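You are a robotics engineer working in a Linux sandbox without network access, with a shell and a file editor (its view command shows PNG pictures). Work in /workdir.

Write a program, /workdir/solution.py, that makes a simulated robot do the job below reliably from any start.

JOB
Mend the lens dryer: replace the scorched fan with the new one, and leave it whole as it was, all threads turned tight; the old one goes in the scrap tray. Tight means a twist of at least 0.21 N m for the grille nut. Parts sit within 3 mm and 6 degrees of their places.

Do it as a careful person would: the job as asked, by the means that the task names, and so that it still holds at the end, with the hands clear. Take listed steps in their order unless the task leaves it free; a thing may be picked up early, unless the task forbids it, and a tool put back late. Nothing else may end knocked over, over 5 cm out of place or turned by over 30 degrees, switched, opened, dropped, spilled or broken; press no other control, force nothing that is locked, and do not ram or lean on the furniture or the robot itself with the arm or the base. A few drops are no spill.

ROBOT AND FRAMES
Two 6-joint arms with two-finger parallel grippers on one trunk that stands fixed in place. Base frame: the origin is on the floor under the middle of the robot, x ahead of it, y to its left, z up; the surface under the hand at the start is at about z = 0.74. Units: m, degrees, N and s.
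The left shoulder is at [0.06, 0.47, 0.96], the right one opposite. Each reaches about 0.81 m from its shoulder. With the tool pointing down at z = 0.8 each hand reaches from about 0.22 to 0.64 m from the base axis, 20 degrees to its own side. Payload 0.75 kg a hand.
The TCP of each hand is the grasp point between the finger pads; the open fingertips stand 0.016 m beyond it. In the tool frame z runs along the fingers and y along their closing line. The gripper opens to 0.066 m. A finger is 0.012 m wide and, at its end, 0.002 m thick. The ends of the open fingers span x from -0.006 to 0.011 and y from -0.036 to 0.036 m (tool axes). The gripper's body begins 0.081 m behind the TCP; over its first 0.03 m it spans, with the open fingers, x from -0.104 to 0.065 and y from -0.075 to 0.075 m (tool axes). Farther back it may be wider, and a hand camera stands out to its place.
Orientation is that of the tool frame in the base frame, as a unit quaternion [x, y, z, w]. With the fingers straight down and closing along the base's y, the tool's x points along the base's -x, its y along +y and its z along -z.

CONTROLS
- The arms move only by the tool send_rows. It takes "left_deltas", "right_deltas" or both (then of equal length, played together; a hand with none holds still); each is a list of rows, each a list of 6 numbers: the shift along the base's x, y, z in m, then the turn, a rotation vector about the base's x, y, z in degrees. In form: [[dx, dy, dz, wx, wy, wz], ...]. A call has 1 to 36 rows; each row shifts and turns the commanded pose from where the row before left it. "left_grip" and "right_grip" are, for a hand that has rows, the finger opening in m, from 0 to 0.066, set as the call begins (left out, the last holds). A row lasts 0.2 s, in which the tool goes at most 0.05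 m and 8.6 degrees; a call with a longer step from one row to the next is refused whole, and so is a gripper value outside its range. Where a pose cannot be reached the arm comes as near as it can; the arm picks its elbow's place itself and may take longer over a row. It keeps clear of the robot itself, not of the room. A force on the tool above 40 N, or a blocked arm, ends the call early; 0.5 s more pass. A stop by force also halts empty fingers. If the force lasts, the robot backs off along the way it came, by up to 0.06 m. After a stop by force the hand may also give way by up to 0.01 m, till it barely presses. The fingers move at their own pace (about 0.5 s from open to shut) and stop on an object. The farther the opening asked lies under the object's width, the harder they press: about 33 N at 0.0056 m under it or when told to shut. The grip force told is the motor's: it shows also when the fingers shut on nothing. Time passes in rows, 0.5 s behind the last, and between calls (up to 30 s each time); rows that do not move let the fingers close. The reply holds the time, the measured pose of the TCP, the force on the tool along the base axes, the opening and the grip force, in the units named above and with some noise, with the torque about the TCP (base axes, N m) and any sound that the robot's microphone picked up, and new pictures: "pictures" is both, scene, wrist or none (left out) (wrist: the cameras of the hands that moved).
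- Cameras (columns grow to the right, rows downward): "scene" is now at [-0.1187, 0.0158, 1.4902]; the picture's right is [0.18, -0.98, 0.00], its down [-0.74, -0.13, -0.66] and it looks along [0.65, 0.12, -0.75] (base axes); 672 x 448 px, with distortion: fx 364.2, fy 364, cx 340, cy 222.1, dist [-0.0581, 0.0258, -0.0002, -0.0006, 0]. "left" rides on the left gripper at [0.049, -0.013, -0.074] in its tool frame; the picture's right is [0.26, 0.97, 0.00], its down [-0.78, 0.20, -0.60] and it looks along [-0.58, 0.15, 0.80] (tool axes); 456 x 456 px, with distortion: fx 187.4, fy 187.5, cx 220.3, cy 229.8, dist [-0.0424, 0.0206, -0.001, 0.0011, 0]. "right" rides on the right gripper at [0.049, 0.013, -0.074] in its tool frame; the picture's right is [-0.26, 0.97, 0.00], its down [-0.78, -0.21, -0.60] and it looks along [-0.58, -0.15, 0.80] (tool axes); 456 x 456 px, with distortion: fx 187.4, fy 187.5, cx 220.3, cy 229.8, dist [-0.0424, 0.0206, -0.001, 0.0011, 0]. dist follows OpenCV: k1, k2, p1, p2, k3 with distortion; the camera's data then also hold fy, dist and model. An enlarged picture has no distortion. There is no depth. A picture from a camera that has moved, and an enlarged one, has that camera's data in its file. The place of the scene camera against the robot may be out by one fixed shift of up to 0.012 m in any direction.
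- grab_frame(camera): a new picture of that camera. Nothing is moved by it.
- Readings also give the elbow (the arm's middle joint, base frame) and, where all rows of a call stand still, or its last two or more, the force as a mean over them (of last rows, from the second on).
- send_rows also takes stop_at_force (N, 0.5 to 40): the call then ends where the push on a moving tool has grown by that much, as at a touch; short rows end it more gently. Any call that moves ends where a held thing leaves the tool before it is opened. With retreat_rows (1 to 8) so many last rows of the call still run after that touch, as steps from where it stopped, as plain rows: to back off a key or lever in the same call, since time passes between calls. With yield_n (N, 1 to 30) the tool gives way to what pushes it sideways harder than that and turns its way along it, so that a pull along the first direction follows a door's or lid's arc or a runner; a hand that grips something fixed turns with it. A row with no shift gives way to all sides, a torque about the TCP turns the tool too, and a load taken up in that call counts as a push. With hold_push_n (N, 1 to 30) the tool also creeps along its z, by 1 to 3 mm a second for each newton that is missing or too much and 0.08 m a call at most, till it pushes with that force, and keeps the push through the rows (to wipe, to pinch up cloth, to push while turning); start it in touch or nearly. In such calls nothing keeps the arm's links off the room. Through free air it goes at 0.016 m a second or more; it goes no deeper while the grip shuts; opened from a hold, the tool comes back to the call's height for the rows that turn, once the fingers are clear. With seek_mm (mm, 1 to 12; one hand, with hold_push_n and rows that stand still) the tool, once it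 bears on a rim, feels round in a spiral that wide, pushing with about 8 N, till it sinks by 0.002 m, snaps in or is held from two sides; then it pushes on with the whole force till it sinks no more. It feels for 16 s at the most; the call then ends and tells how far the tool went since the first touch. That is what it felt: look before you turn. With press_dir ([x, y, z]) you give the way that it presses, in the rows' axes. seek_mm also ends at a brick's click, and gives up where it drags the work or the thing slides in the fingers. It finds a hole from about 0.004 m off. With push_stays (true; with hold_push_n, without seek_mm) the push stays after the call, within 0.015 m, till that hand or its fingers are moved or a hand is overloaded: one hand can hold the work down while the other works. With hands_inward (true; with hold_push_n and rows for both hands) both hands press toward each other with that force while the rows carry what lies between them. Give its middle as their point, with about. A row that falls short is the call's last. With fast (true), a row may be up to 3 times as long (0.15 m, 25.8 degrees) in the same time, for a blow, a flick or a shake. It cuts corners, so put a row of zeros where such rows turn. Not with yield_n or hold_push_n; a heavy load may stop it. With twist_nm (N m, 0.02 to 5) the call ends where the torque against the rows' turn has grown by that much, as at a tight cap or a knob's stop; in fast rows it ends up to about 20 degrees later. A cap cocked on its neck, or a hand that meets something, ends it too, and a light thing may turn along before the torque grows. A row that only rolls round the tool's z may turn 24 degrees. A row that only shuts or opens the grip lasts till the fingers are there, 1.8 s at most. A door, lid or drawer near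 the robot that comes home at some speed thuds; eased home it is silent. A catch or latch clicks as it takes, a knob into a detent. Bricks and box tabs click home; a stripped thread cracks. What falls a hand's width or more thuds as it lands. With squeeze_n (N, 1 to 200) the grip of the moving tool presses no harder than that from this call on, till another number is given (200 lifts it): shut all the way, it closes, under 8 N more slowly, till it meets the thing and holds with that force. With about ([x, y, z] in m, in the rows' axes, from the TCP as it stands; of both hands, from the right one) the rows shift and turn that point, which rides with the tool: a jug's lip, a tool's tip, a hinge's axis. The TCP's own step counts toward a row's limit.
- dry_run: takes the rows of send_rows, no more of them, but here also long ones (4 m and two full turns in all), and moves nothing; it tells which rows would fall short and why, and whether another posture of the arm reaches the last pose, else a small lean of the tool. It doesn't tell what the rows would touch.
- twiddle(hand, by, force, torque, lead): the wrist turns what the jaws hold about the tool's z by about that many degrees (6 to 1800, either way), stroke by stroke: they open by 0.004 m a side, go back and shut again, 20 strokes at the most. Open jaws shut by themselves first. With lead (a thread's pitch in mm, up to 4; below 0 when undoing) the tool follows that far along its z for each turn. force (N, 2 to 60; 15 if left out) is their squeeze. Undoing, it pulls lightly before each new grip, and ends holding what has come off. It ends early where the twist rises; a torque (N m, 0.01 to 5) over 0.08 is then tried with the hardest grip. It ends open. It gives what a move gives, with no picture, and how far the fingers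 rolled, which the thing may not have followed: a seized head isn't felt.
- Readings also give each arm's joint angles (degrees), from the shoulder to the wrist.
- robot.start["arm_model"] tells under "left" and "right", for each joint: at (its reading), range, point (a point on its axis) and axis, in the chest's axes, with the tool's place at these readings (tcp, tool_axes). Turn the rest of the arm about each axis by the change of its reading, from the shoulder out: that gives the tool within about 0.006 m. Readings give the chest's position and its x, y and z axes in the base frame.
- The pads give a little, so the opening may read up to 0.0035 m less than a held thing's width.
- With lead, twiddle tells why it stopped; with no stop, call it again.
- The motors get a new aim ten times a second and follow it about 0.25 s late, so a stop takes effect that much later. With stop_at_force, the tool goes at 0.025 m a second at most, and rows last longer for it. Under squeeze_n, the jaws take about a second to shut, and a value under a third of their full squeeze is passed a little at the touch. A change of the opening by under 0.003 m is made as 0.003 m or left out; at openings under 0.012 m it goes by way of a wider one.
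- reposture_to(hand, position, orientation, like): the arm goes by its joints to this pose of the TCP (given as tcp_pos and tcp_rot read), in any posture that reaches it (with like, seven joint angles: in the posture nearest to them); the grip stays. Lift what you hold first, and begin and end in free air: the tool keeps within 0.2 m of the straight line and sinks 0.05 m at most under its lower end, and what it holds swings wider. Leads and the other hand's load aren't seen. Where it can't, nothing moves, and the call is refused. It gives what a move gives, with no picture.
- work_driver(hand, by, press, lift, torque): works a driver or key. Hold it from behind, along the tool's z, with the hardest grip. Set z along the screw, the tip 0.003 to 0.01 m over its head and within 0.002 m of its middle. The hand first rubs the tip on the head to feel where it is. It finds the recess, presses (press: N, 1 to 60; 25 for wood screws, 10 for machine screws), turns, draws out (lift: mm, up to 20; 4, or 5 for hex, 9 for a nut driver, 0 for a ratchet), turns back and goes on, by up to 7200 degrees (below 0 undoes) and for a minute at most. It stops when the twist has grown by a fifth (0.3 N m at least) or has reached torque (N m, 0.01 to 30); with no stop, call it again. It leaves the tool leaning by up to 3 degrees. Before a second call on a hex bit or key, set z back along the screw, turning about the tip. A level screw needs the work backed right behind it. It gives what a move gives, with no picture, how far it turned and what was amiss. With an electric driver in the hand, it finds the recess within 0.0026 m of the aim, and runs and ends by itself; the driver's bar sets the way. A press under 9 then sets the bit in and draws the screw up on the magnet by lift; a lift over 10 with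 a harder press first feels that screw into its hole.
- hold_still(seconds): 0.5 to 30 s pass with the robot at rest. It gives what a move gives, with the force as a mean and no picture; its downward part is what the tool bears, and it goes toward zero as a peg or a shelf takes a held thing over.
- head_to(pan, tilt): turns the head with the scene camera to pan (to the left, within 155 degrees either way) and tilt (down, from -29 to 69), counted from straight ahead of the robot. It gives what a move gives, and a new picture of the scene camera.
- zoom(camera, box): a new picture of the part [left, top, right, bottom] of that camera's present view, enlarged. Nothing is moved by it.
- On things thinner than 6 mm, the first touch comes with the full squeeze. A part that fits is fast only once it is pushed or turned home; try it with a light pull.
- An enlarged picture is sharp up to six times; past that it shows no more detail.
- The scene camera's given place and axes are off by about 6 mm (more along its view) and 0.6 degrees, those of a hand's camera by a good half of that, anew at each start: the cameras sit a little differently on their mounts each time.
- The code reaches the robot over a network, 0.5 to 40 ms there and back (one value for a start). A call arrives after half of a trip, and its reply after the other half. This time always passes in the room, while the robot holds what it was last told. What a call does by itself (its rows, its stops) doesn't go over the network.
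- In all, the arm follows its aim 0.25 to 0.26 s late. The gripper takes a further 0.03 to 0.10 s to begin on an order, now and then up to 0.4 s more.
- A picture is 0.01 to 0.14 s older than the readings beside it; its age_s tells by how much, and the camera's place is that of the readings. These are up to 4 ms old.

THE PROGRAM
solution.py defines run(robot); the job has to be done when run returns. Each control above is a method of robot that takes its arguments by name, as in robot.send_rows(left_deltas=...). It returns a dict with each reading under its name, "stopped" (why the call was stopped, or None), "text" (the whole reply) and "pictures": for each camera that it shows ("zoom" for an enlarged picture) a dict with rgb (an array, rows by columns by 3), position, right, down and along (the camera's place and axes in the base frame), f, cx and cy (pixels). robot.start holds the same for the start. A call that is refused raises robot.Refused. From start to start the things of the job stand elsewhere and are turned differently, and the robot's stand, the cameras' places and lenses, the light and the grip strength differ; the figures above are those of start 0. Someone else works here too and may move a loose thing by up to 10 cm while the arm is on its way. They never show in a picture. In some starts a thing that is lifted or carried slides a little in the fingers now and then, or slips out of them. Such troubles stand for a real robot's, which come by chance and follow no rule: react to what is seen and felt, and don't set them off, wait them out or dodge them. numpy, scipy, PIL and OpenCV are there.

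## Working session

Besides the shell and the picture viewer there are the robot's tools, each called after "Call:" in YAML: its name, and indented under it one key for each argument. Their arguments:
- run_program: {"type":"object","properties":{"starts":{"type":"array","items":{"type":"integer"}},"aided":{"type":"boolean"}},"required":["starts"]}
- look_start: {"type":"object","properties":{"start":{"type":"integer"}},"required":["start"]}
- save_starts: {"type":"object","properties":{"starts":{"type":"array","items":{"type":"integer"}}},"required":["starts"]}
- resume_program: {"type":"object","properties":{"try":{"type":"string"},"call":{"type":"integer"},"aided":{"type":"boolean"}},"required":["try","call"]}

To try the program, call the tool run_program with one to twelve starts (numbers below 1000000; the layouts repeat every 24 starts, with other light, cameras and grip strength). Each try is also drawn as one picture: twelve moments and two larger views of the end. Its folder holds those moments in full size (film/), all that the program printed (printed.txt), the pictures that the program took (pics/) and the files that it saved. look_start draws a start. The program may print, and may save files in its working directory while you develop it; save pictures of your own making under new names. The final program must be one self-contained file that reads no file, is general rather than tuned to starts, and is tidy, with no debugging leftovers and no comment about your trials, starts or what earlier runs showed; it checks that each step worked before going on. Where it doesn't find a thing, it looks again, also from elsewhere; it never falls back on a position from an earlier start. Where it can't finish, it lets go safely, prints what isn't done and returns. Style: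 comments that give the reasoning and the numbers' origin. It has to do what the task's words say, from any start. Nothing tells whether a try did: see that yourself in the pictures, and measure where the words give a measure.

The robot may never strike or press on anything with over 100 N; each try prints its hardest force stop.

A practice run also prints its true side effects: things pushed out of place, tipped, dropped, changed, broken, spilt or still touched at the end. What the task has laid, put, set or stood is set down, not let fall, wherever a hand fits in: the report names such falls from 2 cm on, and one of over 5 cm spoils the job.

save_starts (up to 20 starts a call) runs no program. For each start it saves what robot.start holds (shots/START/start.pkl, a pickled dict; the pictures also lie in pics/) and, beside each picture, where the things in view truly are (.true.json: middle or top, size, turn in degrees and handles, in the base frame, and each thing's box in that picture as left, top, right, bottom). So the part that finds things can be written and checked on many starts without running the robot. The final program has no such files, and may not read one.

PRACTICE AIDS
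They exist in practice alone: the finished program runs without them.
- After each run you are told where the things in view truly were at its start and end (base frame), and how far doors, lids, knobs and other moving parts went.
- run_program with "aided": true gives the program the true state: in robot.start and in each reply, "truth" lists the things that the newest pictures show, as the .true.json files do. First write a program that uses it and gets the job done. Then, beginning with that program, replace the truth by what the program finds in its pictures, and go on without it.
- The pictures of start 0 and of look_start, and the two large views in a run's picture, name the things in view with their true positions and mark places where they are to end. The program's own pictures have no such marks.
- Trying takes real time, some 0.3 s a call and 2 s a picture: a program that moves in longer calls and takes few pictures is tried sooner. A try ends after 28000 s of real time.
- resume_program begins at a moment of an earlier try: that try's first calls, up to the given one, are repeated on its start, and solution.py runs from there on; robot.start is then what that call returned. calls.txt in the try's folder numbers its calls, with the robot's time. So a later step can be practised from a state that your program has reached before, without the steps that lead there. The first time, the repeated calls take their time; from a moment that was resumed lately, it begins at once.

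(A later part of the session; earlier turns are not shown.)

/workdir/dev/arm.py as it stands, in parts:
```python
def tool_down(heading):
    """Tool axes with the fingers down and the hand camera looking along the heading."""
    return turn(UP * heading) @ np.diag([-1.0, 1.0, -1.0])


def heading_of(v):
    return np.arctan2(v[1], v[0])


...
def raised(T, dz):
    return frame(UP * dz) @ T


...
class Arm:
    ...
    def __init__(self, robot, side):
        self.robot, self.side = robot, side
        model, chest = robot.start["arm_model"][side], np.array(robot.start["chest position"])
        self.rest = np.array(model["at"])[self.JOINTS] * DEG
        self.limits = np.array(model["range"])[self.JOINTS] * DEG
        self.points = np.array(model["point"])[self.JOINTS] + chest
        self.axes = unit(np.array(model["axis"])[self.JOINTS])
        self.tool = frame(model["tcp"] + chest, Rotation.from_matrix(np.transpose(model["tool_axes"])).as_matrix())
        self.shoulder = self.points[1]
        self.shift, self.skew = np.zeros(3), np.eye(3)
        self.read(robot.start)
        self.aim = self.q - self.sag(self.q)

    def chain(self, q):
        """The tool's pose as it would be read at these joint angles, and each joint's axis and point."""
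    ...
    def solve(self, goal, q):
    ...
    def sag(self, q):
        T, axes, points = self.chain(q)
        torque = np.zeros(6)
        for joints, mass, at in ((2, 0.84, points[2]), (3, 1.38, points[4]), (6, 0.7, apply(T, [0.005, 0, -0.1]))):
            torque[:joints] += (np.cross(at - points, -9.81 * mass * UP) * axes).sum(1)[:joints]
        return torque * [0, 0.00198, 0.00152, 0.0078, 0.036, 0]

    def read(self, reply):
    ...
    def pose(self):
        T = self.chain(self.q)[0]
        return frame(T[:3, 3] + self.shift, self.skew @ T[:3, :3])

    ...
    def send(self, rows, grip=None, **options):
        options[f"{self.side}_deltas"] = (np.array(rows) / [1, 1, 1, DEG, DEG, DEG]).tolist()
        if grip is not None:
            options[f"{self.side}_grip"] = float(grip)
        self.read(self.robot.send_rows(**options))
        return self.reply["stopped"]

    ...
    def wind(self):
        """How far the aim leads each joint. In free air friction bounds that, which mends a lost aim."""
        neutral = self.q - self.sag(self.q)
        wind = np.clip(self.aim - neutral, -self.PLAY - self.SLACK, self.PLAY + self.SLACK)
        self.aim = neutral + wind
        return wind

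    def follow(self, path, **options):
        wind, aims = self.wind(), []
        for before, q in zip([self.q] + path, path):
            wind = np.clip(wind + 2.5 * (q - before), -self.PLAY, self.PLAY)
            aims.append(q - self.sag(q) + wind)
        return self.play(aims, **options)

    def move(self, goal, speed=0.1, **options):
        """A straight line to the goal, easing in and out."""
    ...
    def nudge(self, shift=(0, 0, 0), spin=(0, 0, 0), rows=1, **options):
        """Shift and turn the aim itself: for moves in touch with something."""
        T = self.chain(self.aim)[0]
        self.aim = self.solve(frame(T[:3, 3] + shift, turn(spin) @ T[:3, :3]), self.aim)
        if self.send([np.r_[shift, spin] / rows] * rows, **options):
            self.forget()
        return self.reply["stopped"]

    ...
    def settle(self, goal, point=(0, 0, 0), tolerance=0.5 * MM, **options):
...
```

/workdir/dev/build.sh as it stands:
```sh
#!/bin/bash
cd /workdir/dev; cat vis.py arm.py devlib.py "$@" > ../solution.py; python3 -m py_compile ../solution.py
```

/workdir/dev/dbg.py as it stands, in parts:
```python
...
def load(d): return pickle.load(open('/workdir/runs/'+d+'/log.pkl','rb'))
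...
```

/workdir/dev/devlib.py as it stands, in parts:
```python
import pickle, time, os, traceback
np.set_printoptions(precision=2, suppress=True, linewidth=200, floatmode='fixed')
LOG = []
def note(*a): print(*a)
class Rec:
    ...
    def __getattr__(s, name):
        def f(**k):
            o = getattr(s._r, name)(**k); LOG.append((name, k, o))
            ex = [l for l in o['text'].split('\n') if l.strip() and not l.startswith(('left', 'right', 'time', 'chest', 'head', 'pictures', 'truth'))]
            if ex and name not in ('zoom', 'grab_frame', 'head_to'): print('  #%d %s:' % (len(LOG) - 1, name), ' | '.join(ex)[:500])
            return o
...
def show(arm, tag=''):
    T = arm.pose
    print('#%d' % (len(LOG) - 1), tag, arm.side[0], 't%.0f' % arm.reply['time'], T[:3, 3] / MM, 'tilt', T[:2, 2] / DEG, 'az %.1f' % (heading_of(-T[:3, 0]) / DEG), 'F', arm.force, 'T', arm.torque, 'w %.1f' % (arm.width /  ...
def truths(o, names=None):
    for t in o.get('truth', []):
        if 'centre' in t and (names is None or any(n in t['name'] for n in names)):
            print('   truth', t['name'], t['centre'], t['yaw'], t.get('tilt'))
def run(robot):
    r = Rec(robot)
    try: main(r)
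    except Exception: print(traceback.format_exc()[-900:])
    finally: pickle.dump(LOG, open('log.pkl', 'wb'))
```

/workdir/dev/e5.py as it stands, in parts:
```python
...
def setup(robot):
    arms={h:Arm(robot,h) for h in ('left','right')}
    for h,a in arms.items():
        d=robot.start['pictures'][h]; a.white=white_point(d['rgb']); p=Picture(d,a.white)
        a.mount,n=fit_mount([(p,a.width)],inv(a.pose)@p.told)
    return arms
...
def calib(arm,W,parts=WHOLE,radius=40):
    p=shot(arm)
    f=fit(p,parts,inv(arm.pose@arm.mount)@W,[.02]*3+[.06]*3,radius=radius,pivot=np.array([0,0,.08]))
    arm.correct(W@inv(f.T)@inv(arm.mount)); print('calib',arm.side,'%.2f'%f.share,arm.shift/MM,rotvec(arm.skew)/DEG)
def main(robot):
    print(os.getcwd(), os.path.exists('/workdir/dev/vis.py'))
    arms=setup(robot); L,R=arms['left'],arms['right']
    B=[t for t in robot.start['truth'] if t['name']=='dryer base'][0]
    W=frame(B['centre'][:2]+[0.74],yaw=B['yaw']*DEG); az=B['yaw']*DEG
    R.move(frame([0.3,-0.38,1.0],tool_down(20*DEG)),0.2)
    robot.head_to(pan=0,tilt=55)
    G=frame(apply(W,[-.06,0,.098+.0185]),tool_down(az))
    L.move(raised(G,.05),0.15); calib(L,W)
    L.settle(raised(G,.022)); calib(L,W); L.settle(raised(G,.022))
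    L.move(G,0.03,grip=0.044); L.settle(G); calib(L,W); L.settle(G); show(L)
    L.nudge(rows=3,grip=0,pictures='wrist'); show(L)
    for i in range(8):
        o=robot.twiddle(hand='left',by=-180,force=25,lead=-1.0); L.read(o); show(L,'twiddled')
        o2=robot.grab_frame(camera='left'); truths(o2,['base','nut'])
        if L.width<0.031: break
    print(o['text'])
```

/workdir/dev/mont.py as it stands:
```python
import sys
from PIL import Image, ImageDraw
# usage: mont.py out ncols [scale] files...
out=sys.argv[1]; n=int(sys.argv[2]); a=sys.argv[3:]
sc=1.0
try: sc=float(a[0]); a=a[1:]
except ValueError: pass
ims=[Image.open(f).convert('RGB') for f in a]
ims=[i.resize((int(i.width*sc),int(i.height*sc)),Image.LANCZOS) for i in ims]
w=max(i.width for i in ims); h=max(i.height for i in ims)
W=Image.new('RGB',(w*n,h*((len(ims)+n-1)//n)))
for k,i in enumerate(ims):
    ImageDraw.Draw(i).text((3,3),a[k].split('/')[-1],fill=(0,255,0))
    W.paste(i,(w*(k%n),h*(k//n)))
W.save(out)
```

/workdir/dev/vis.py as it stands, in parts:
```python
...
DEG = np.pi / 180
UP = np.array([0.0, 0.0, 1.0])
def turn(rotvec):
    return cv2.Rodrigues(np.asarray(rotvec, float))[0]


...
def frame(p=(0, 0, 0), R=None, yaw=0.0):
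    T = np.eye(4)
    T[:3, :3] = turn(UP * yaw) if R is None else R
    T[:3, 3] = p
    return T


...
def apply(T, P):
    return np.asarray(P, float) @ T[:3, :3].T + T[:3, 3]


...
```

Call:
run_program:
  starts: [5]
  aided: true

```text
start 5: the program ran to its end; ended at 46 s after 32 calls; force stops 0; side effects: ld grille is still touched; ld nut0 is still touched; picture: runs/009_start5/film.png
truly, at the start (base frame, m): dryer base middle [0.34, 0.012, 0.795], turned -79.0 degrees; new fan middle [0.401, -0.159, 0.752], turned 111.0 degrees; fan shroud middle [0.34, 0.012, 0.794], turned -79.0 degrees; heater plate middle [0.34, 0.012, 0.815], turned -79.0 degrees; top grille middle [0.34, 0.012, 0.83], turned -79.0 degrees; grille nut middle [0.328, 0.071, 0.845], turned -79.0 degrees; grille nut middle [0.352, -0.047, 0.845], turned -79.0 degrees; scrap top [0.497, 0.39, 0.744], turned -90.0 degrees; leaflet middle [0.65, 0.039, 0.873], turned -99.0 degrees; scrap tray middle [0.497, 0.39, 0.752], turned -90.0 degrees
truly, at the end (base frame, m): dryer base middle [0.34, 0.012, 0.795], turned -79.0 degrees; new fan middle [0.401, -0.159, 0.752], turned 111.0 degrees; fan shroud middle [0.34, 0.012, 0.794], turned -79.0 degrees; heater plate middle [0.34, 0.012, 0.815], turned -79.0 degrees; top grille middle [0.34, 0.012, 0.83], turned -79.0 degrees; grille nut middle [0.329, 0.071, 0.845], turned -63.0 degrees; grille nut middle [0.352, -0.047, 0.845], turned -79.0 degrees; scrap top [0.497, 0.39, 0.744], turned -90.0 degrees; leaflet middle [0.65, 0.039, 0.873], turned -99.0 degrees; yellow show sunglasses left temple middle [0.37, -0.621, 0.767], turned to -0.0 degrees (shut 88.0, open 0.0); scrap tray middle [0.497, 0.39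, 0.752], turned -90.0 degrees; show sunglasses middle [0.297, -0.69, 0.762], turned -90.0 degrees; season sign middle [0.492, -0.69, 0.767], turned -90.0 degrees; small mirror middle [0.542, -0.69, 0.784], turned -90.0 degrees; yellow show sunglasses right temple middle [0.373, -0.759, 0.767], turned to 0.0 degrees (shut 88.0, open 0.0)
truly, parts that move: yellow show sunglasses left temple turns from 88 (shut) to 0 (open) degrees: -0 at the start, -0 to -0 on the way, -0 at the end; yellow show sunglasses right temple turns from 88 (shut) to 0 (open) degrees: 0 at the start, 0 to 0 on the way, 0 at the end
.33 1.05] [-0.19  0.29  0.34]
   settle [ 0.08 -0.02  1.11] [-0.27  0.25  0.33]
   settle [-0.03 -0.93  1.20] [-0.54  0.29 -0.07]
calib left 0.85 [3.29 8.84 1.06] [0.63 3.36 1.96]
   settle [-0.91 -1.06  3.24] [-0.47  0.48 -0.38]
   settle [ 1.57 -0.85  2.98] [-0.45 -0.25  0.03]
   settle [0.51 0.80 1.02] [-0.17 -0.04  0.12]
   settle [-1.75 -0.30  0.26] [-0.24  0.10 -0.07]
   settle [-1.68  1.18  0.07] [ 0.19  0.08 -0.17]
   settle [ 0.88 -0.52 -0.17] [-0.31 -0.66 -0.12]
   settle [ 0.38 -0.47 -0.34] [-0.26 -0.53  0.11]
   settle [-0.85  1.10 -0.47] [ 0.18 -0.21  0.12]
   settle [-1.64  1.12  0.17] [-0.21 -0.25 -0.27]
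   settle [ 1.61 -1.13  3.62] [-0.44 -0.92  0.15]
   settle [ 1.13 -1.83  4.56] [-0.59 -0.64  0.26]
   settle [ 0.32 -1.94  3.06] [-0.34 -0.13  0.05]
   settle [ 1.21 -0.90  2.46] [-0.04 -0.26 -0.15]
   settle [0.39 0.34 1.16] [ 0.34 -0.00 -0.16]
   settle [-0.14  0.00  1.00] [0.21 0.20 0.00]
calib left 0.90 [3.49 9.02 1.06] [0.53 3.46 2.19]
   settle [-0.34 -0.17  1.00] [ 0.30  0.11 -0.23]
#29  l t27 [328.89  71.07 855.50] tilt [ 0.11 -0.30] az -78.8 F [ 0.90 -1.60 -3.60] T [-0.07  0.01  0.02] w 43.9 0.0
#30  l t28 [328.49  70.95 855.70] tilt [ 0.23 -0.17] az -79.0 F [ 1.70 -1.30 -0.20] T [0.02 0.23 0.03] w 27.9 32.6
  #31 twiddle: fingers rolled: -8.0 | strokes: 1 | stopped: the grip shut on nothing
#31 twiddled l t46 [326.72  72.19 851.46] tilt [-0.05 -0.53] az -45.7 F [-2.30  4.20  0.30] T [-0.11  0.13 -0.14] w 26.8 33.4
   truth dryer base [0.34, 0.012, 0.795] -79.0 0
   truth grille nut [0.329, 0.071, 0.845] -63.0 0
   truth grille nut [0.352, -0.047, 0.845] -79.0 0
time: 46.0
left_tcp_pos: [0.3232, 0.0632, 0.8504]
left_tcp_rot: [0.406, 0.913, 0.003, 0.031]
left_contact_force: [-2.3, 4.2, 0.3]
left_mean force: [-2.42, 4.08, -0.06]
left_torque: [-0.11, 0.13, -0.14]
left_width: 0.0268
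left_gripper_force: 33.4
left_joint angles: [58.0, 31.4, 0.0, 85.3, -2.6, 60.6, 11.3]
left_elbow: [0.1699, 0.2939, 1.1849]
right_tcp_pos: [0.2971, -0.3827, 0.9973]
right_tcp_rot: [-0.173, 0.985, 0.0, 0.0]
right_contact_force: [1.9, 0.2, -0.2]
right_mean force: [1.07, 0.68, -0.33]
right_torque: [-0.05, -0.03, -0.03]
right_width: 0.0661
right_gripper_force: 0.0
right_joint angles: [20.2, -18.7, 0.0, 121.4, 0.0, 77.3, 0.2]
right_elbow: [0.023, -0.484, 1.2631]
chest position: [-0.0001, 0.0, 0.9596]
chest axes: [[1.0, 0.0, 0.0], [0.0, 1.0, -0.0001], [0.0, 0.0001, 1.0]]
head pan, tilt: [0.0, 55.0]
fingers rolled: -8.0
strokes: 1
stopped: the grip shut on nothing
```

```bash
cd /workdir; head -20 runs/009_start5/printed.txt | cut -c1-150; ls runs/009_start5/pics runs/009_start5/film | grep -v json; python3 dev/mont.py dev/m.png 2 1.6 runs/009_start5/pics/03*_left.png
```

```text
/workdir/runs/009_start5 True
calib left 0.84 [2.81 8.04 2.52] [0.55 3.46 1.73]
   settle [ -1.92  -8.41 -29.98] [-0.77 -3.30 -1.67]
   settle [ 0.12  0.52 -1.07] [-0.02  0.22  0.13]
   settle [-0.38 -0.98  0.35] [-0.54  0.31  0.19]
   settle [-0.90  0.21  0.53] [-0.22  0.50 -0.30]
   settle [ 0.45 -0.43  0.86] [-0.43  0.15 -0.23]
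   settle [0.07 0.33 1.05] [-0.19  0.29  0.34]
   settle [ 0.08 -0.02  1.11] [-0.27  0.25  0.33]
   settle [-0.03 -0.93  1.20] [-0.54  0.29 -0.07]
calib left 0.85 [3.29 8.84 1.06] [0.63 3.36 1.96]
   settle [-0.91 -1.06  3.24] [-0.47  0.48 -0.38]
   settle [ 1.57 -0.85  2.98] [-0.45 -0.25  0.03]
   settle [0.51 0.80 1.02] [-0.17 -0.04  0.12]
   settle [-1.75 -0.30  0.26] [-0.24  0.10 -0.07]
   settle [-1.68  1.18  0.07] [ 0.19  0.08 -0.17]
   settle [ 0.88 -0.52 -0.17] [-0.31 -0.66 -0.12]
   settle [ 0.38 -0.47 -0.34] [-0.26 -0.53  0.11]
   settle [-0.85  1.10 -0.47] [ 0.18 -0.21  0.12]
   settle [-1.64  1.12  0.17] [-0.21 -0.25 -0.27]
runs/009_start5/film:
00_0s.png
01_4s.png
02_4s.png
03_9s.png
04_15s.png
05_15s.png
06_20s.png
07_20s.png
08_25s.png
09_46s.png
10_46s.png
11_46s.png

runs/009_start5/pics:
000_left.png
000_right.png
000_scene.png
002_scene.png
004_left.png
014_left.png
033_left.png
034_left.png
037_left.png
```

View /workdir/dev/m.png

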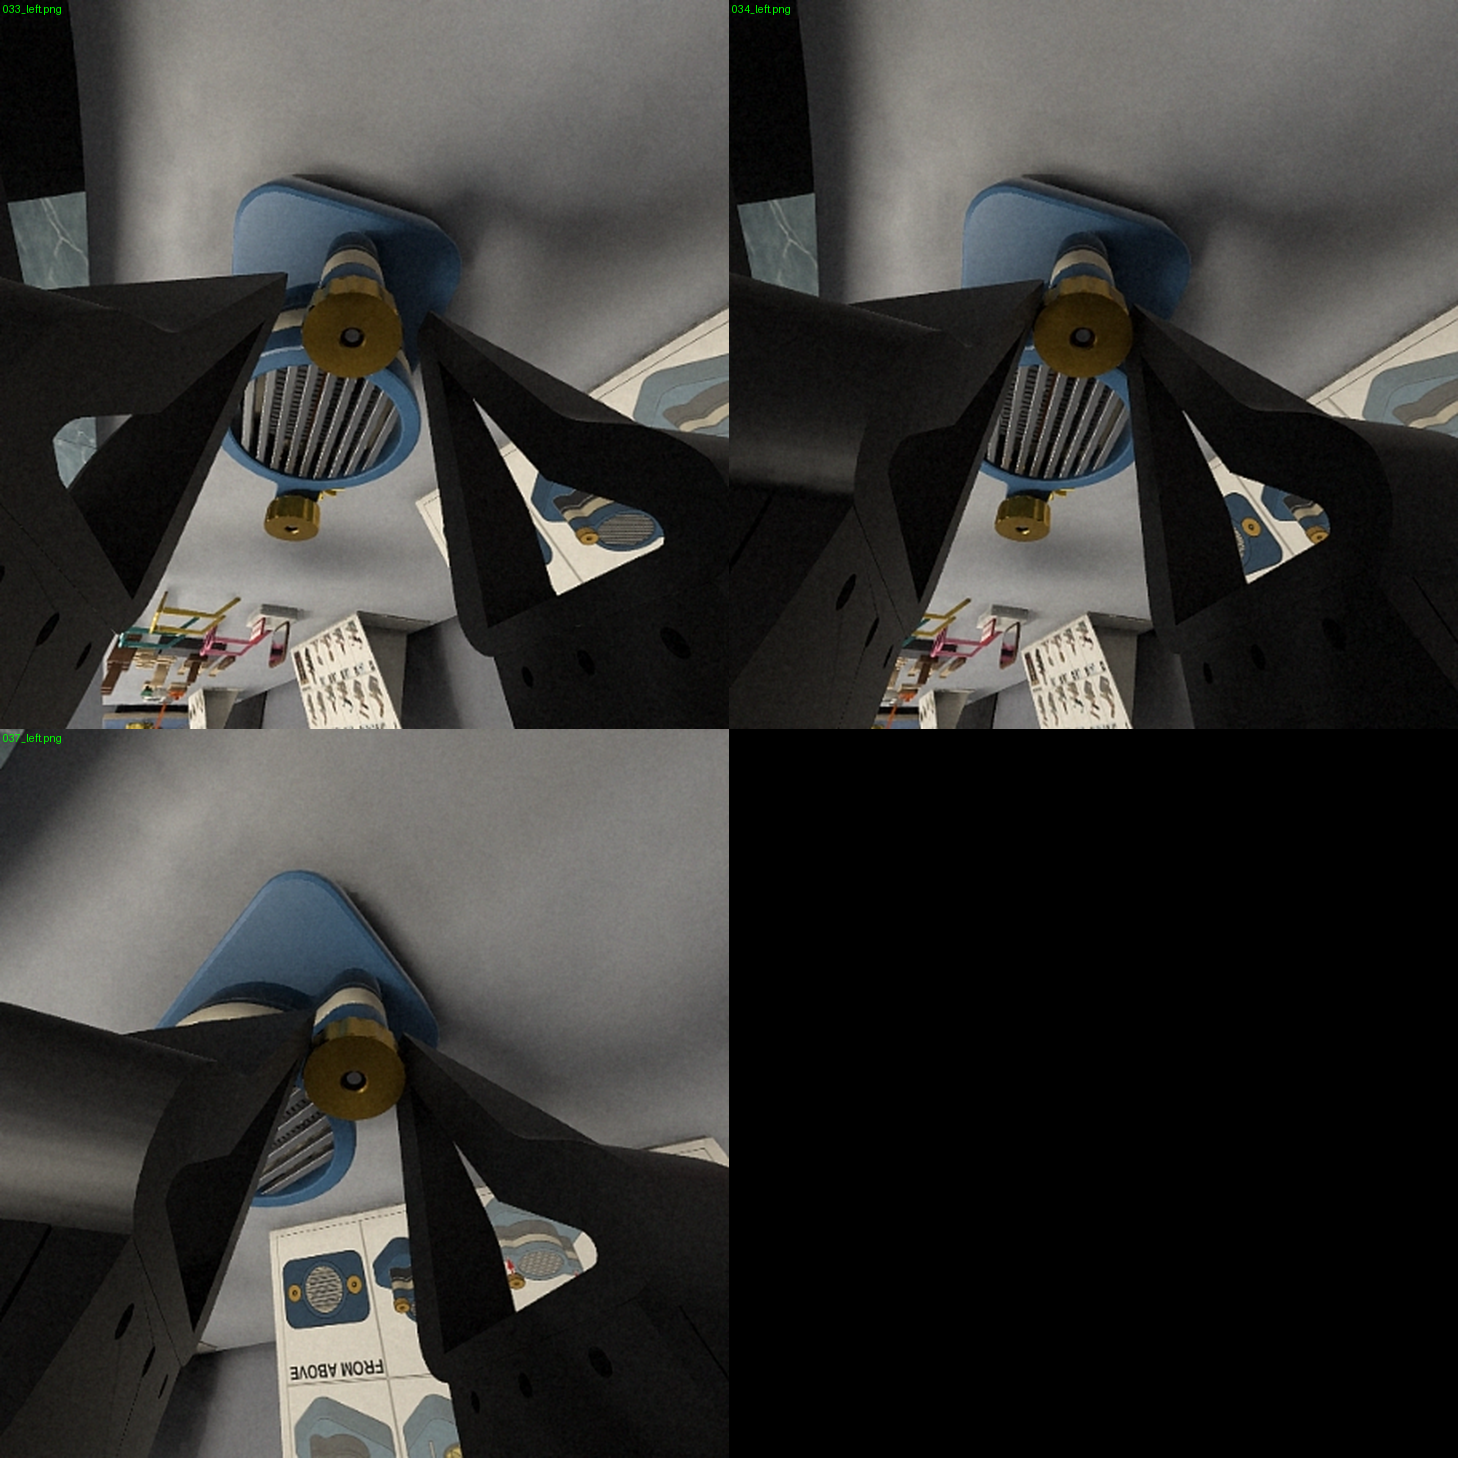

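View /workdir/runs/009_start5/film.png

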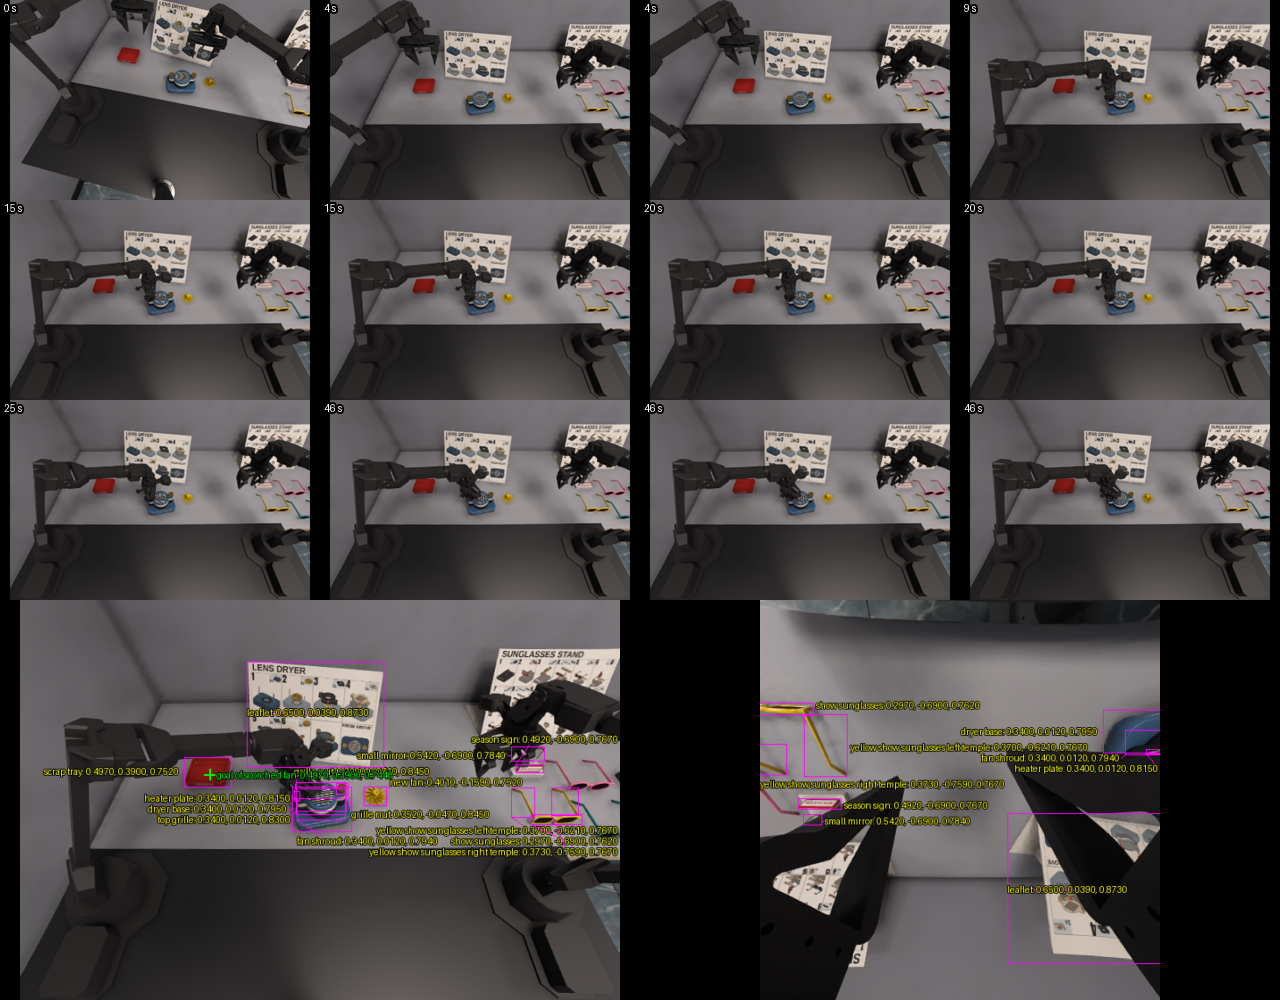

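```bash
cd /workdir/dev; python3 - <<'EOF'
s=open('devlib.py').read()
s=s.replace("o = getattr(s._r, name)(**k); LOG.append((name, k, o))","o = getattr(s._r, name)(**k); LOG.append((name, k, o)); SNAP[len(LOG) - 1] = dumps(STATE)")
s=s.replace("LOG = []","""LOG = []; STATE = {}; SNAP = {}
import io, sys, copy
def plain(x):
    if isinstance(x, Arm): return ('arm', {k: v for k, v in x.__dict__.items() if k not in ('robot', 'reply')})
    if isinstance(x, dict): return {k: plain(v) for k, v in x.items()}
    return x
def dumps(x): return pickle.dumps(plain(x))
def resume(robot, d, n):
    def back(x):
        if isinstance(x, tuple) and len(x) == 2 and isinstance(x[0], str) and x[0] == 'arm':
            a = Arm.__new__(Arm); a.__dict__.update(x[1]); a.robot = robot; a.read(robot.start); return a
        if isinstance(x, dict): return {k: back(v) for k, v in x.items()}
        return x
    STATE.update(back(pickle.loads(pickle.load(open('/workdir/runs/%s/snap.pkl' % d, 'rb'))[n])))
    LOG.extend([('none', {}, {})] * n)""")
s=s.replace("finally: pickle.dump(LOG, open('log.pkl', 'wb'))","finally: pickle.dump(LOG, open('log.pkl', 'wb')); pickle.dump(SNAP, open('snap.pkl', 'wb'))")
open('devlib.py','w').write(s)
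e=open('e5.py').read()
open('elib.py','w').write(e[:e.index('def main')])
EOF
cat > e6.py <<'EOF'
def note(*a): pass
def main(robot):
    arms=setup(robot); L,R=arms['left'],arms['right']
    B=[t for t in robot.start['truth'] if t['name']=='dryer base'][0]
    W=frame(B['centre'][:2]+[0.74],yaw=B['yaw']*DEG); az=B['yaw']*DEG
    STATE.update(L=L,R=R,W=W)
    R.move(frame([0.3,-0.38,1.0],tool_down(20*DEG)),0.2)
    robot.head_to(pan=0,tilt=55)
    P=apply(W,[-.06,0,.098+.021])
    G=frame(P,tool_down(az-90*DEG))
    L.move(raised(G,.05),0.15); calib(L,W)
    L.move(raised(G,.022)); calib(L,W); 
    L.move(G,0.03,grip=0.042); L.settle(G,tolerance=.001); show(L)
    for i in range(8):
        L.nudge(rows=2,grip=0); show(L,'shut')
        if i==0:
            for k in range(6): L.nudge(spin=-L.skew.T@L.pose[:3,2]*2*DEG); show(L)
        for k in range(2):
            L.nudge(shift=UP*0.0004,spin=L.skew.T@UP*90*DEG,rows=11); show(L,'turned')
        L.nudge(shift=UP*0.008,rows=2,pictures='wrist'); show(L,'pulled'); truths(L.reply,['base','nut'])
        z=[t['centre'][2] for t in L.reply['truth'] if 'nut' in t['name']]
        if max(z)>0.857: break
        L.nudge(shift=-UP*0.007,rows=2)
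        L.nudge(grip=0.042); show(L,'open')
        G=frame(P+UP*(max(z)-0.845),tool_down(az-90*DEG))
        L.nudge(spin=L.skew.T@UP*-170*DEG,rows=20); L.move(G); L.settle(G,tolerance=.001); show(L,'back')
EOF
sed -i 's/        T = self.chain(self.aim)\[0\]\n//' arm.py
python3 - <<'EOF'
s=open('/workdir/dev/arm.py').read()
s=s.replace("""        T = self.chain(self.aim)[0]
        self.aim = self.solve(frame(T[:3, 3] + shift, turn(spin) @ T[:3, :3]), self.aim)
        if self.send([np.r_[shift, spin] / rows] * rows, **options):""","""        row = np.r_[shift, spin] / rows
        for _ in range(rows):
            T = self.chain(self.aim)[0]
            self.aim = self.solve(frame(T[:3, 3] + row[:3], turn(row[3:]) @ T[:3, :3]), self.aim)
        if self.send([row] * rows, **options):""")
open('/workdir/dev/arm.py','w').write(s)
EOF
./build.sh elib.py e6.py
```

```text
(no output)
```

Call:
run_program:
  starts: [5]
  aided: true

```text
start 5: the program ran to its end; ended at 157 s after 101 calls; force stops 0; side effects: none; picture: runs/010_start5/film.png
truly, at the start (base frame, m): dryer base middle [0.34, 0.012, 0.795], turned -79.0 degrees; new fan middle [0.401, -0.159, 0.752], turned 111.0 degrees; fan shroud middle [0.34, 0.012, 0.794], turned -79.0 degrees; heater plate middle [0.34, 0.012, 0.815], turned -79.0 degrees; top grille middle [0.34, 0.012, 0.83], turned -79.0 degrees; grille nut middle [0.328, 0.071, 0.845], turned -79.0 degrees; grille nut middle [0.352, -0.047, 0.845], turned -79.0 degrees; scrap top [0.497, 0.39, 0.744], turned -90.0 degrees; leaflet middle [0.65, 0.039, 0.873], turned -99.0 degrees; scrap tray middle [0.497, 0.39, 0.752], turned -90.0 degrees
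truly, at the end (base frame, m): dryer base middle [0.34, 0.015, 0.795], turned -79.0 degrees; new fan middle [0.401, -0.159, 0.752], turned 111.0 degrees; fan shroud middle [0.34, 0.015, 0.794], turned -78.0 degrees; heater plate middle [0.34, 0.015, 0.815], turned -78.0 degrees; top grille middle [0.34, 0.015, 0.83], turned -78.0 degrees; grille nut middle [0.328, 0.074, 0.849], turned -135.0 degrees; grille nut middle [0.352, -0.043, 0.845], turned -78.0 degrees; scrap top [0.497, 0.39, 0.744], turned -90.0 degrees; leaflet middle [0.65, 0.039, 0.873], turned -99.0 degrees; yellow show sunglasses left temple middle [0.37, -0.621, 0.767], turned to -0.0 degrees (shut 88.0, open 0.0); scrap tray middle [0.497, 0.39, 0.752], turned -90.0 degrees; show sunglasses middle [0.297, -0.69, 0.762], turned -90.0 degrees; season sign middle [0.492, -0.69, 0.767], turned -90.0 degrees; small mirror middle [0.542, -0.69, 0.784], turned -90.0 degrees; yellow show sunglasses right temple middle [0.373, -0.759, 0.767], turned to 0.0 degrees (shut 88.0, open 0.0)
truly, parts that move: yellow show sunglasses left temple turns from 88 (shut) to 0 (open) degrees: -0 at the start, -0 to -0 on the way, -0 at the end; yellow show sunglasses right temple turns from 88 (shut) to 0 (open) degrees: 0 at the start, 0 to 0 on the way, 0 at the end
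-0.36  3.26] az -79.0 F [-9.00 15.40  4.60] T [-0.08  0.17 -0.11] w 25.9 33.5
#74 turned l t114 [322.35  72.54 866.30] tilt [-2.41  3.57] az 10.3 F [-6.10  9.90  2.70] T [ 0.10  0.11 -0.09] w 25.9 33.1
#75 pulled l t115 [322.24  72.59 866.64] tilt [-2.46  3.65] az 10.4 F [-7.60 12.20 -6.20] T [-0.13 -0.15 -0.08] w 25.9 32.6
   truth dryer base [0.339, 0.015, 0.796] -78.0 0
   truth grille nut [0.326, 0.073, 0.849] -105.0 0
   truth grille nut [0.352, -0.044, 0.845] -77.0 0
#77 open l t117 [324.97  68.53 867.84] tilt [-1.86  2.66] az 10.6 F [-4.70  7.00 -0.20] T [ 0.05  0.04 -0.05] w 41.9 0.0
#80 back l t124 [328.73  71.73 862.83] tilt [-0.51 -0.15] az -169.1 F [ 2.70 -5.10 -2.90] T [-0.07 -0.08  0.08] w 41.9 0.1
#81 shut l t125 [328.78  74.06 862.72] tilt [-0.82  0.15] az -168.9 F [ 2.80 -5.20  0.20] T [0.28 0.00 0.01] w 26.3 33.0
#82 turned l t127 [325.16  75.96 863.37] tilt [0.59 2.16] az -79.7 F [-3.30  5.40 -0.30] T [-0.20  0.28 -0.06] w 26.3 33.0
#83 turned l t130 [322.98  72.89 863.86] tilt [-1.66  3.78] az 9.6 F [-4.00  8.00 -1.20] T [-0.29 -0.19 -0.14] w 26.3 32.4
#84 pulled l t131 [323.30  71.24 868.13] tilt [-1.90  3.82] az 9.8 F [ -5.10   6.40 -13.20] T [-0.31 -0.21 -0.13] w 26.1 33.2
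   truth dryer base [0.339, 0.015, 0.798] -78.0 2
   truth grille nut [0.326, 0.072, 0.853] 73.0 2
   truth grille nut [0.352, -0.045, 0.846] -77.0 2
#86 open l t133 [325.43  69.87 867.78] tilt [-1.51  3.40] az 10.3 F [-1.10  0.80 -1.00] T [ 0.06  0.08 -0.07] w 42.1 0.1
#89 back l t139 [329.06  70.54 867.38] tilt [-0.19 -0.24] az -169.0 F [ 0.50 -1.80 -3.20] T [ 0.07 -0.01 -0.01] w 42.1 0.0
#90 shut l t140 [330.76  74.61 867.27] tilt [-0.30  0.43] az -168.8 F [1.10 0.60 0.80] T [-0.04 -0.03  0.07] w 26.1 33.0
#91 turned l t143 [327.19  75.51 869.57] tilt [0.93 3.86] az -79.3 F [-5.00 11.60 -6.20] T [-0.10  0.18 -0.13] w 26.1 32.9
#92 turned l t146 [325.76  70.60 870.66] tilt [-2.52  5.00] az 10.5 F [-7.20 11.80 -5.40] T [-0.24 -0.13 -0.11] w 26.1 32.9
#93 pulled l t147 [325.89  69.70 872.02] tilt [-2.70  4.97] az 10.7 F [ -5.70   5.60 -12.90] T [-0.22 -0.19 -0.07] w 26.1 33.2
   truth dryer base [0.34, 0.014, 0.798] -79.0 2
   truth grille nut [0.329, 0.071, 0.854] -107.0 2
   truth grille nut [0.353, -0.047, 0.846] -78.0 2
#95 open l t148 [327.35  67.23 871.96] tilt [-2.21  4.30] az 10.7 F [ 0.90 -2.60 -1.90] T [ 0.01 -0.01 -0.08] w 42.1 0.0
#101 back l t157 [328.95  70.41 867.51] tilt [-0.06 -0.64] az -169.2 F [-3.30  4.90  0.50] T [ 0.03 -0.07 -0.06] w 42.1 0.1
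```

```bash
cd /workdir; grep -v "0.352, -0.047" runs/010_start5/printed.txt | cut -c1-170 | head -60
```

```text
calib left 0.58 [2.11 8.10 1.42] [0.42 3.42 1.76]
calib left 0.65 [2.91 8.99 0.57] [0.61 3.39 1.96]
#11  l t16 [328.44  71.25 858.02] tilt [ 0.05 -0.00] az -169.0 F [-4.00  7.00  0.30] T [-0.06 -0.08  0.08] w 41.9 0.0
#12 shut l t17 [328.59  71.17 858.14] tilt [-0.08  0.00] az -169.1 F [-4.30  5.20  1.30] T [ 0.25 -0.05  0.08] w 27.9 33.0
#13  l t18 [328.68  71.14 858.16] tilt [-0.07 -0.01] az -167.7 F [-0.50  0.20  3.90] T [ 0.28  0.21 -0.19] w 27.9 33.1
#14  l t18 [328.67  71.16 858.15] tilt [-0.07 -0.00] az -165.5 F [-4.10  4.30  2.10] T [ 0.11  0.14 -0.17] w 27.9 33.0
#15  l t19 [328.59  71.15 858.14] tilt [-0.10 -0.02] az -163.4 F [-1.80  1.90  3.50] T [ 0.19  0.20 -0.17] w 27.9 32.9
#16  l t20 [328.62  71.23 858.14] tilt [-0.08  0.00] az -161.6 F [-4.00  4.00  2.50] T [ 0.08  0.10 -0.15] w 27.9 32.6
#17  l t20 [328.62  71.33 858.18] tilt [-0.06  0.08] az -159.7 F [-2.80  3.90  3.20] T [-0.11  0.05 -0.16] w 27.9 32.8
#18  l t21 [328.51  71.19 858.19] tilt [-0.05  0.06] az -157.7 F [-1.80  1.20  3.40] T [-0.05  0.13 -0.15] w 27.9 33.2
#19 turned l t24 [327.55  71.36 858.31] tilt [-0.07  2.09] az -67.3 F [-5.10  5.60  1.70] T [-0.22  0.37 -0.09] w 28.1 32.8
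#20 turned l t27 [327.72  70.79 857.89] tilt [-1.85  2.11] az 22.2 F [-5.90  7.90  0.50] T [-0.41 -0.11 -0.15] w 28.3 33.2
#21 pulled l t28 [327.59  70.87 857.88] tilt [-1.89  2.21] az 22.3 F [-4.00  5.20 -9.90] T [-0.54 -0.33 -0.07] w 28.3 32.8
   truth dryer base [0.34, 0.012, 0.796] -78.0 0
   truth grille nut [0.328, 0.071, 0.846] 112.0 0
#23 open l t29 [328.28  71.26 858.72] tilt [-1.75  2.44] az 22.8 F [-3.50  5.40  0.40] T [ 0.01  0.04 -0.07] w 42.1 0.1
#31 back l t41 [328.90  70.57 861.22] tilt [0.32 0.05] az -169.0 F [ 2.40 -3.40 -2.70] T [ 0.07  0.04 -0.04] w 42.1 0.1
#32 shut l t42 [329.41  71.53 861.17] tilt [0.34 0.14] az -168.8 F [ 1.50 -2.20  0.20] T [ 0.10 -0.09 -0.02] w 26.6 32.7
#33 turned l t45 [325.53  74.15 861.92] tilt [0.20 4.11] az -79.3 F [-8.30 12.00  0.50] T [-0.13  0.07 -0.15] w 26.6 33.0
#34 turned l t48 [323.46  69.52 863.44] tilt [-3.22  3.99] az 10.6 F [-4.70  4.80 -5.50] T [-0.37 -0.10 -0.19] w 26.6 33.1
#35 pulled l t49 [323.66  68.88 864.85] tilt [-3.21  3.98] az 10.7 F [ -6.20   5.90 -13.30] T [-0.31 -0.14 -0.07] w 26.5 33.0
   truth dryer base [0.34, 0.012, 0.797] -78.0 1
   truth grille nut [0.328, 0.069, 0.849] -68.0 1
   truth grille nut [0.353, -0.048, 0.846] -78.0 1
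#37 open l t51 [328.73  71.19 864.69] tilt [-3.00  3.91] az 11.2 F [-2.70  2.90 -2.50] T [ 0.04  0.10 -0.02] w 41.6 0.0
#40 back l t57 [328.59  71.20 862.78] tilt [0.34 0.15] az -169.2 F [ 4.00 -6.80 -1.90] T [-0.02  0.06  0.02] w 41.6 0.1
#41 shut l t58 [328.51  71.60 862.85] tilt [0.31 0.22] az -169.2 F [ 2.20 -3.60 -0.20] T [-0.07 -0.07  0.03] w 26.8 33.0
#42 turned l t61 [326.47  74.03 863.18] tilt [0.14 2.91] az -79.7 F [-4.50  5.10 -1.10] T [-0.14 -0.11 -0.13] w 26.3 33.2
#43 turned l t64 [324.39  71.28 863.26] tilt [-2.59  2.78] az 10.1 F [-3.80  2.90 -1.70] T [-0.32 -0.15 -0.15] w 26.5 32.9
#44 pulled l t64 [322.58  73.61 863.80] tilt [-3.15  3.41] az 10.4 F [-4.80  3.40 -6.80] T [-0.36 -0.20 -0.09] w 26.3 32.8
   truth dryer base [0.338, 0.015, 0.796] -77.0 0
   truth grille nut [0.325, 0.074, 0.847] 117.0 0
   truth grille nut [0.352, -0.044, 0.845] -77.0 0
#46 open l t66 [327.16  75.36 864.54] tilt [-2.98  3.33] az 10.9 F [-3.10  4.00 -1.50] T [0.05 0.04 0.10] w 42.3 0.0
#51 back l t74 [329.44  70.82 860.11] tilt [ 0.37 -0.19] az -168.7 F [ 2.10 -3.70 -1.00] T [ 0.11 -0.01  0.08] w 42.3 0.1
#52 shut l t75 [329.92  74.38 859.79] tilt [0.07 0.23] az -168.5 F [ 2.10 -3.00  1.00] T [0.30 0.17 0.02] w 26.3 32.8
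#53 turned l t78 [324.48  78.46 860.11] tilt [0.16 3.73] az -79.2 F [-8.00 13.80  0.10] T [-0.20  0.26 -0.12] w 26.3 32.9
#54 turned l t81 [323.13  72.38 861.16] tilt [-2.67  3.57] az 10.3 F [-7.00  9.50  0.40] T [-0.60 -0.15 -0.15] w 26.1 33.3
#55 pulled l t82 [323.53  71.57 862.50] tilt [-2.80  3.79] az 10.5 F [ -4.50   3.50 -10.20] T [-0.38 -0.10 -0.15] w 26.1 32.5
   truth dryer base [0.341, 0.014, 0.797] -79.0 1
   truth grille nut [0.329, 0.072, 0.85] -70.0 1
   truth grille nut [0.352, -0.046, 0.846] -79.0 1
#57 open l t83 [327.15  71.02 862.33] tilt [-2.31  3.37] az 11.0 F [-0.50  0.50 -1.40] T [-0.07  0.00 -0.02] w 42.1 0.0
#61 back l t91 [328.23  70.83 863.19] tilt [ 0.05 -0.20] az -169.0 F [ 0.20 -1.90 -2.60] T [ 0.08  0.03 -0.09] w 42.1 0.1
#62 shut l t92 [329.49  73.39 863.13] tilt [-0.15  0.23] az -168.6 F [-1.70  2.50  0.20] T [ 0.04 -0.05 -0.05] w 27.5 32.8
#63 turned l t94 [327.55  72.45 864.03] tilt [0.99 3.52] az -79.0 F [-4.90  8.90 -2.00] T [-0.11  0.10 -0.15] w 27.5 32.9
#64 turned l t97 [328.61  71.29 866.73] tilt [-2.96  4.78] az 11.0 F [-6.00  9.80 -8.70] T [-0.16 -0.23 -0.11] w 27.5 32.9
#65 pulled l t98 [327.57  70.82 867.89] tilt [-3.40  4.75] az 11.2 F [ -5.10   6.80 -13.40] T [-0.22 -0.26 -0.12] w 27.5 32.7
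   truth dryer base [0.339, 0.014, 0.798] -77.0 2
   truth grille nut [0.326, 0.071, 0.852] 113.0 2
   truth grille nut [0.352, -0.046, 0.846] -77.0 2
#67 open l t100 [330.11  68.26 870.08] tilt [-2.75  4.27] az 11.4 F [-0.70  0.90 -1.70] T [ 0.05  0.08 -0.03] w 41.6 0.0
#71 back l t108 [328.02  71.13 867.37] tilt [ 0.05 -0.02] az -168.9 F [-4.70  8.80  1.00] T [-0.08 -0.07  0.02] w 41.6 0.1
#72 shut l t109 [329.46  74.32 867.32] tilt [-0.27  0.48] az -168.7 F [-4.50  7.50  3.40] T [ 0.08 -0.02  0.01] w 25.9 32.7
#73 turned l t112 [324.88  77.01 867.31] tilt [-0.36  3.26] az -79.0 F [-9.00 15.40  4.60] T [-0.08  0.17 -0.11] w 25.9 33.5
#74 turned l t114 [322.35  72.54 866.30] tilt [-2.41  3.57] az 10.3 F [-6.10  9.90  2.70] T [ 0.10  0.11 -0.09] w 25.9 33.1
#75 pulled l t115 [322.24  72.59 866.64] tilt [-2.46  3.65] az 10.4 F [-7.60 12.20 -6.20] T [-0.13 -0.15 -0.08] w 25.9 32.6
   truth dryer base [0.339, 0.015, 0.796] -78.0 0
   truth grille nut [0.326, 0.073, 0.849] -105.0 0
   truth grille nut [0.352, -0.044, 0.845] -77.0 0
```

```bash
cd /workdir/dev; python3 - <<'EOF'
s=open('/workdir/dev/arm.py').read()
s=s.replace("""        neutral = self.q - self.sag(self.q)
        wind = np.clip(self.aim - neutral, -self.PLAY - self.SLACK, self.PLAY + self.SLACK)
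        self.aim = neutral + wind
        return wind
""","""        lead = self.aim - self.q + self.sag(self.q)
        wind = np.clip(lead - self.bias, -self.PLAY - self.SLACK, self.PLAY + self.SLACK)
        self.bias = lead - wind
        return wind

    def anchor(self):
        T = self.chain(self.aim)[0]
        self.read(self.robot.reposture_to(hand=self.side, position=T[:3, 3].tolist(),
                                          orientation=Rotation.from_matrix(T[:3, :3]).as_quat().tolist(),
                                          like=np.insert(self.aim / DEG, 2, 0).tolist()))

    def roll(self, angle, rise=0.0, step=23 * DEG, **options):
        \"\"\"Turn the wrist's last joint alone, anticlockwise as seen from above.\"\"\"
        axis = -self.chain(self.aim)[0][:3, 2]
        return self.nudge(self.skew.T @ UP * rise, axis * angle, int(np.ceil(abs(angle) / step)), **options)
""")
s=s.replace("aims.append(q - self.sag(q) + wind)","aims.append(q - self.sag(q) + self.bias + wind)")
s=s.replace("self.shift, self.skew = np.zeros(3), np.eye(3)","self.shift, self.skew, self.bias = np.zeros(3), np.eye(3), np.zeros(6)")
open('/workdir/dev/arm.py','w').write(s)
s=open('/workdir/dev/devlib.py').read()
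s=s.replace("arm.reply[arm.side + '_gripper_force'])","'lead', (arm.aim - arm.q + arm.sag(arm.q)) / DEG)")
s=s.replace("np.set_printoptions(precision=2,","np.set_printoptions(precision=1,").replace("'T', arm.torque,","'Tz %.2f' % arm.torque[2],")
s=s.replace("    finally: pickle","    finally: print(' ' * 1900); pickle")
open('/workdir/dev/devlib.py','w').write(s)
EOF
cat > e6.py <<'EOF'
def note(*a): pass
def main(robot):
    arms=setup(robot); L,R=arms['left'],arms['right']
    B=[t for t in robot.start['truth'] if t['name']=='dryer base'][0]
    W=frame(B['centre'][:2]+[0.74],yaw=B['yaw']*DEG); az=B['yaw']*DEG
    STATE.update(L=L,R=R,W=W)
    for A in (L,R): show(A); A.anchor(); show(A,'anchored')
    R.move(frame([0.3,-0.38,1.0],tool_down(20*DEG)),0.2); show(R)
    robot.head_to(pan=0,tilt=55)
    P=apply(W,[-.06,0,.098+.020])
    az=heading_of(P-L.shoulder)
    G=frame(P,tool_down(az-160*DEG))
    L.move(frame(P+UP*.05,tool_down(az-60*DEG)),0.15); calib(L,W)
    L.move(raised(G,.022)); calib(L,W); 
    L.move(G,0.03,grip=0.042); L.settle(G,tolerance=.001); show(L)
    for i in range(14):
        L.nudge(rows=1,grip=0)
        L.roll(320*DEG,0.0009); show(L,'turned')
        if i>=4:
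            L.nudge(shift=UP*0.010,rows=2,pictures='wrist'); show(L,'pulled'); truths(L.reply,['base','nut'])
            z=[t['centre'][2] for t in L.reply['truth'] if 'nut' in t['name']]
            if L.force[2]>-5: break
            L.nudge(shift=-UP*0.010,rows=2)
        L.nudge(grip=0.042)
        G=raised(G,0.0009)
        L.roll(-320*DEG); show(L,'back'); L.settle(G,tolerance=.001)
EOF
./build.sh elib.py e6.py
```

```text
(no output)
```

Call:
run_program:
  starts: [5]
  aided: true

```text
start 5: the program ran to its end; ended at 83 s after 52 calls; force stops 0; side effects: none; picture: runs/011_start5/film.png
truly, at the start (base frame, m): dryer base middle [0.34, 0.012, 0.795], turned -79.0 degrees; new fan middle [0.401, -0.159, 0.752], turned 111.0 degrees; fan shroud middle [0.34, 0.012, 0.794], turned -79.0 degrees; heater plate middle [0.34, 0.012, 0.815], turned -79.0 degrees; top grille middle [0.34, 0.012, 0.83], turned -79.0 degrees; grille nut middle [0.328, 0.071, 0.845], turned -79.0 degrees; grille nut middle [0.352, -0.047, 0.845], turned -79.0 degrees; scrap top [0.497, 0.39, 0.744], turned -90.0 degrees; leaflet middle [0.65, 0.039, 0.873], turned -99.0 degrees; scrap tray middle [0.497, 0.39, 0.752], turned -90.0 degrees
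truly, at the end (base frame, m): dryer base middle [0.336, 0.018, 0.795], turned -77.0 degrees; new fan middle [0.401, -0.159, 0.752], turned 111.0 degrees; fan shroud middle [0.336, 0.018, 0.794], turned -77.0 degrees; heater plate middle [0.336, 0.018, 0.815], turned -77.0 degrees; top grille middle [0.336, 0.018, 0.83], turned -77.0 degrees; grille nut middle [0.322, 0.076, 0.851], turned -9.0 degrees; grille nut middle [0.35, -0.041, 0.845], turned -77.0 degrees; scrap top [0.497, 0.39, 0.744], turned -90.0 degrees; leaflet middle [0.65, 0.039, 0.873], turned -99.0 degrees; yellow show sunglasses left temple middle [0.37, -0.621, 0.767], turned to -0.0 degrees (shut 88.0, open 0.0); scrap tray middle [0.497, 0.39, 0.752], turned -90.0 degrees; show sunglasses middle [0.297, -0.69, 0.762], turned -90.0 degrees; season sign middle [0.492, -0.69, 0.767], turned -90.0 degrees; small mirror middle [0.542, -0.69, 0.784], turned -90.0 degrees
truly, parts that move: yellow show sunglasses left temple turns from 88 (shut) to 0 (open) degrees: -0 at the start, -0 to -0 on the way, -0 at the end
[-0.2 -0.6 -0.2] Tz 0.05 w 41.9 lead [-0.1  0.4 -0.0  0.0  0.1 -0.6]
  #51 send_rows: stopped in row 5 (left hand): the held thing left the tool; the commanded pose is now the measured one
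#51 turned l t82 [343.7  83.0 861.5] tilt [0.6 1.5] az -119.4 F [0.3 0.8 0.1] Tz 0.07 w 0.0 lead [ 0.0 -0.0 -0.0 -0.0  0.0  0.0]
#52 pulled l t83 [342.3  86.1 862.3] tilt [0.1 2.4] az -119.6 F [ 0.5  0.8 -4.7] Tz 0.07 w 0.0 lead [ 0.0 -0.7 -0.7  0.1  0.3  0.1]
   truth dryer base [0.336, 0.018, 0.795] -77.0 0
   truth grille nut [0.322, 0.076, 0.851] -9.0 0
   truth grille nut [0.35, -0.041, 0.845] -77.0 0
```

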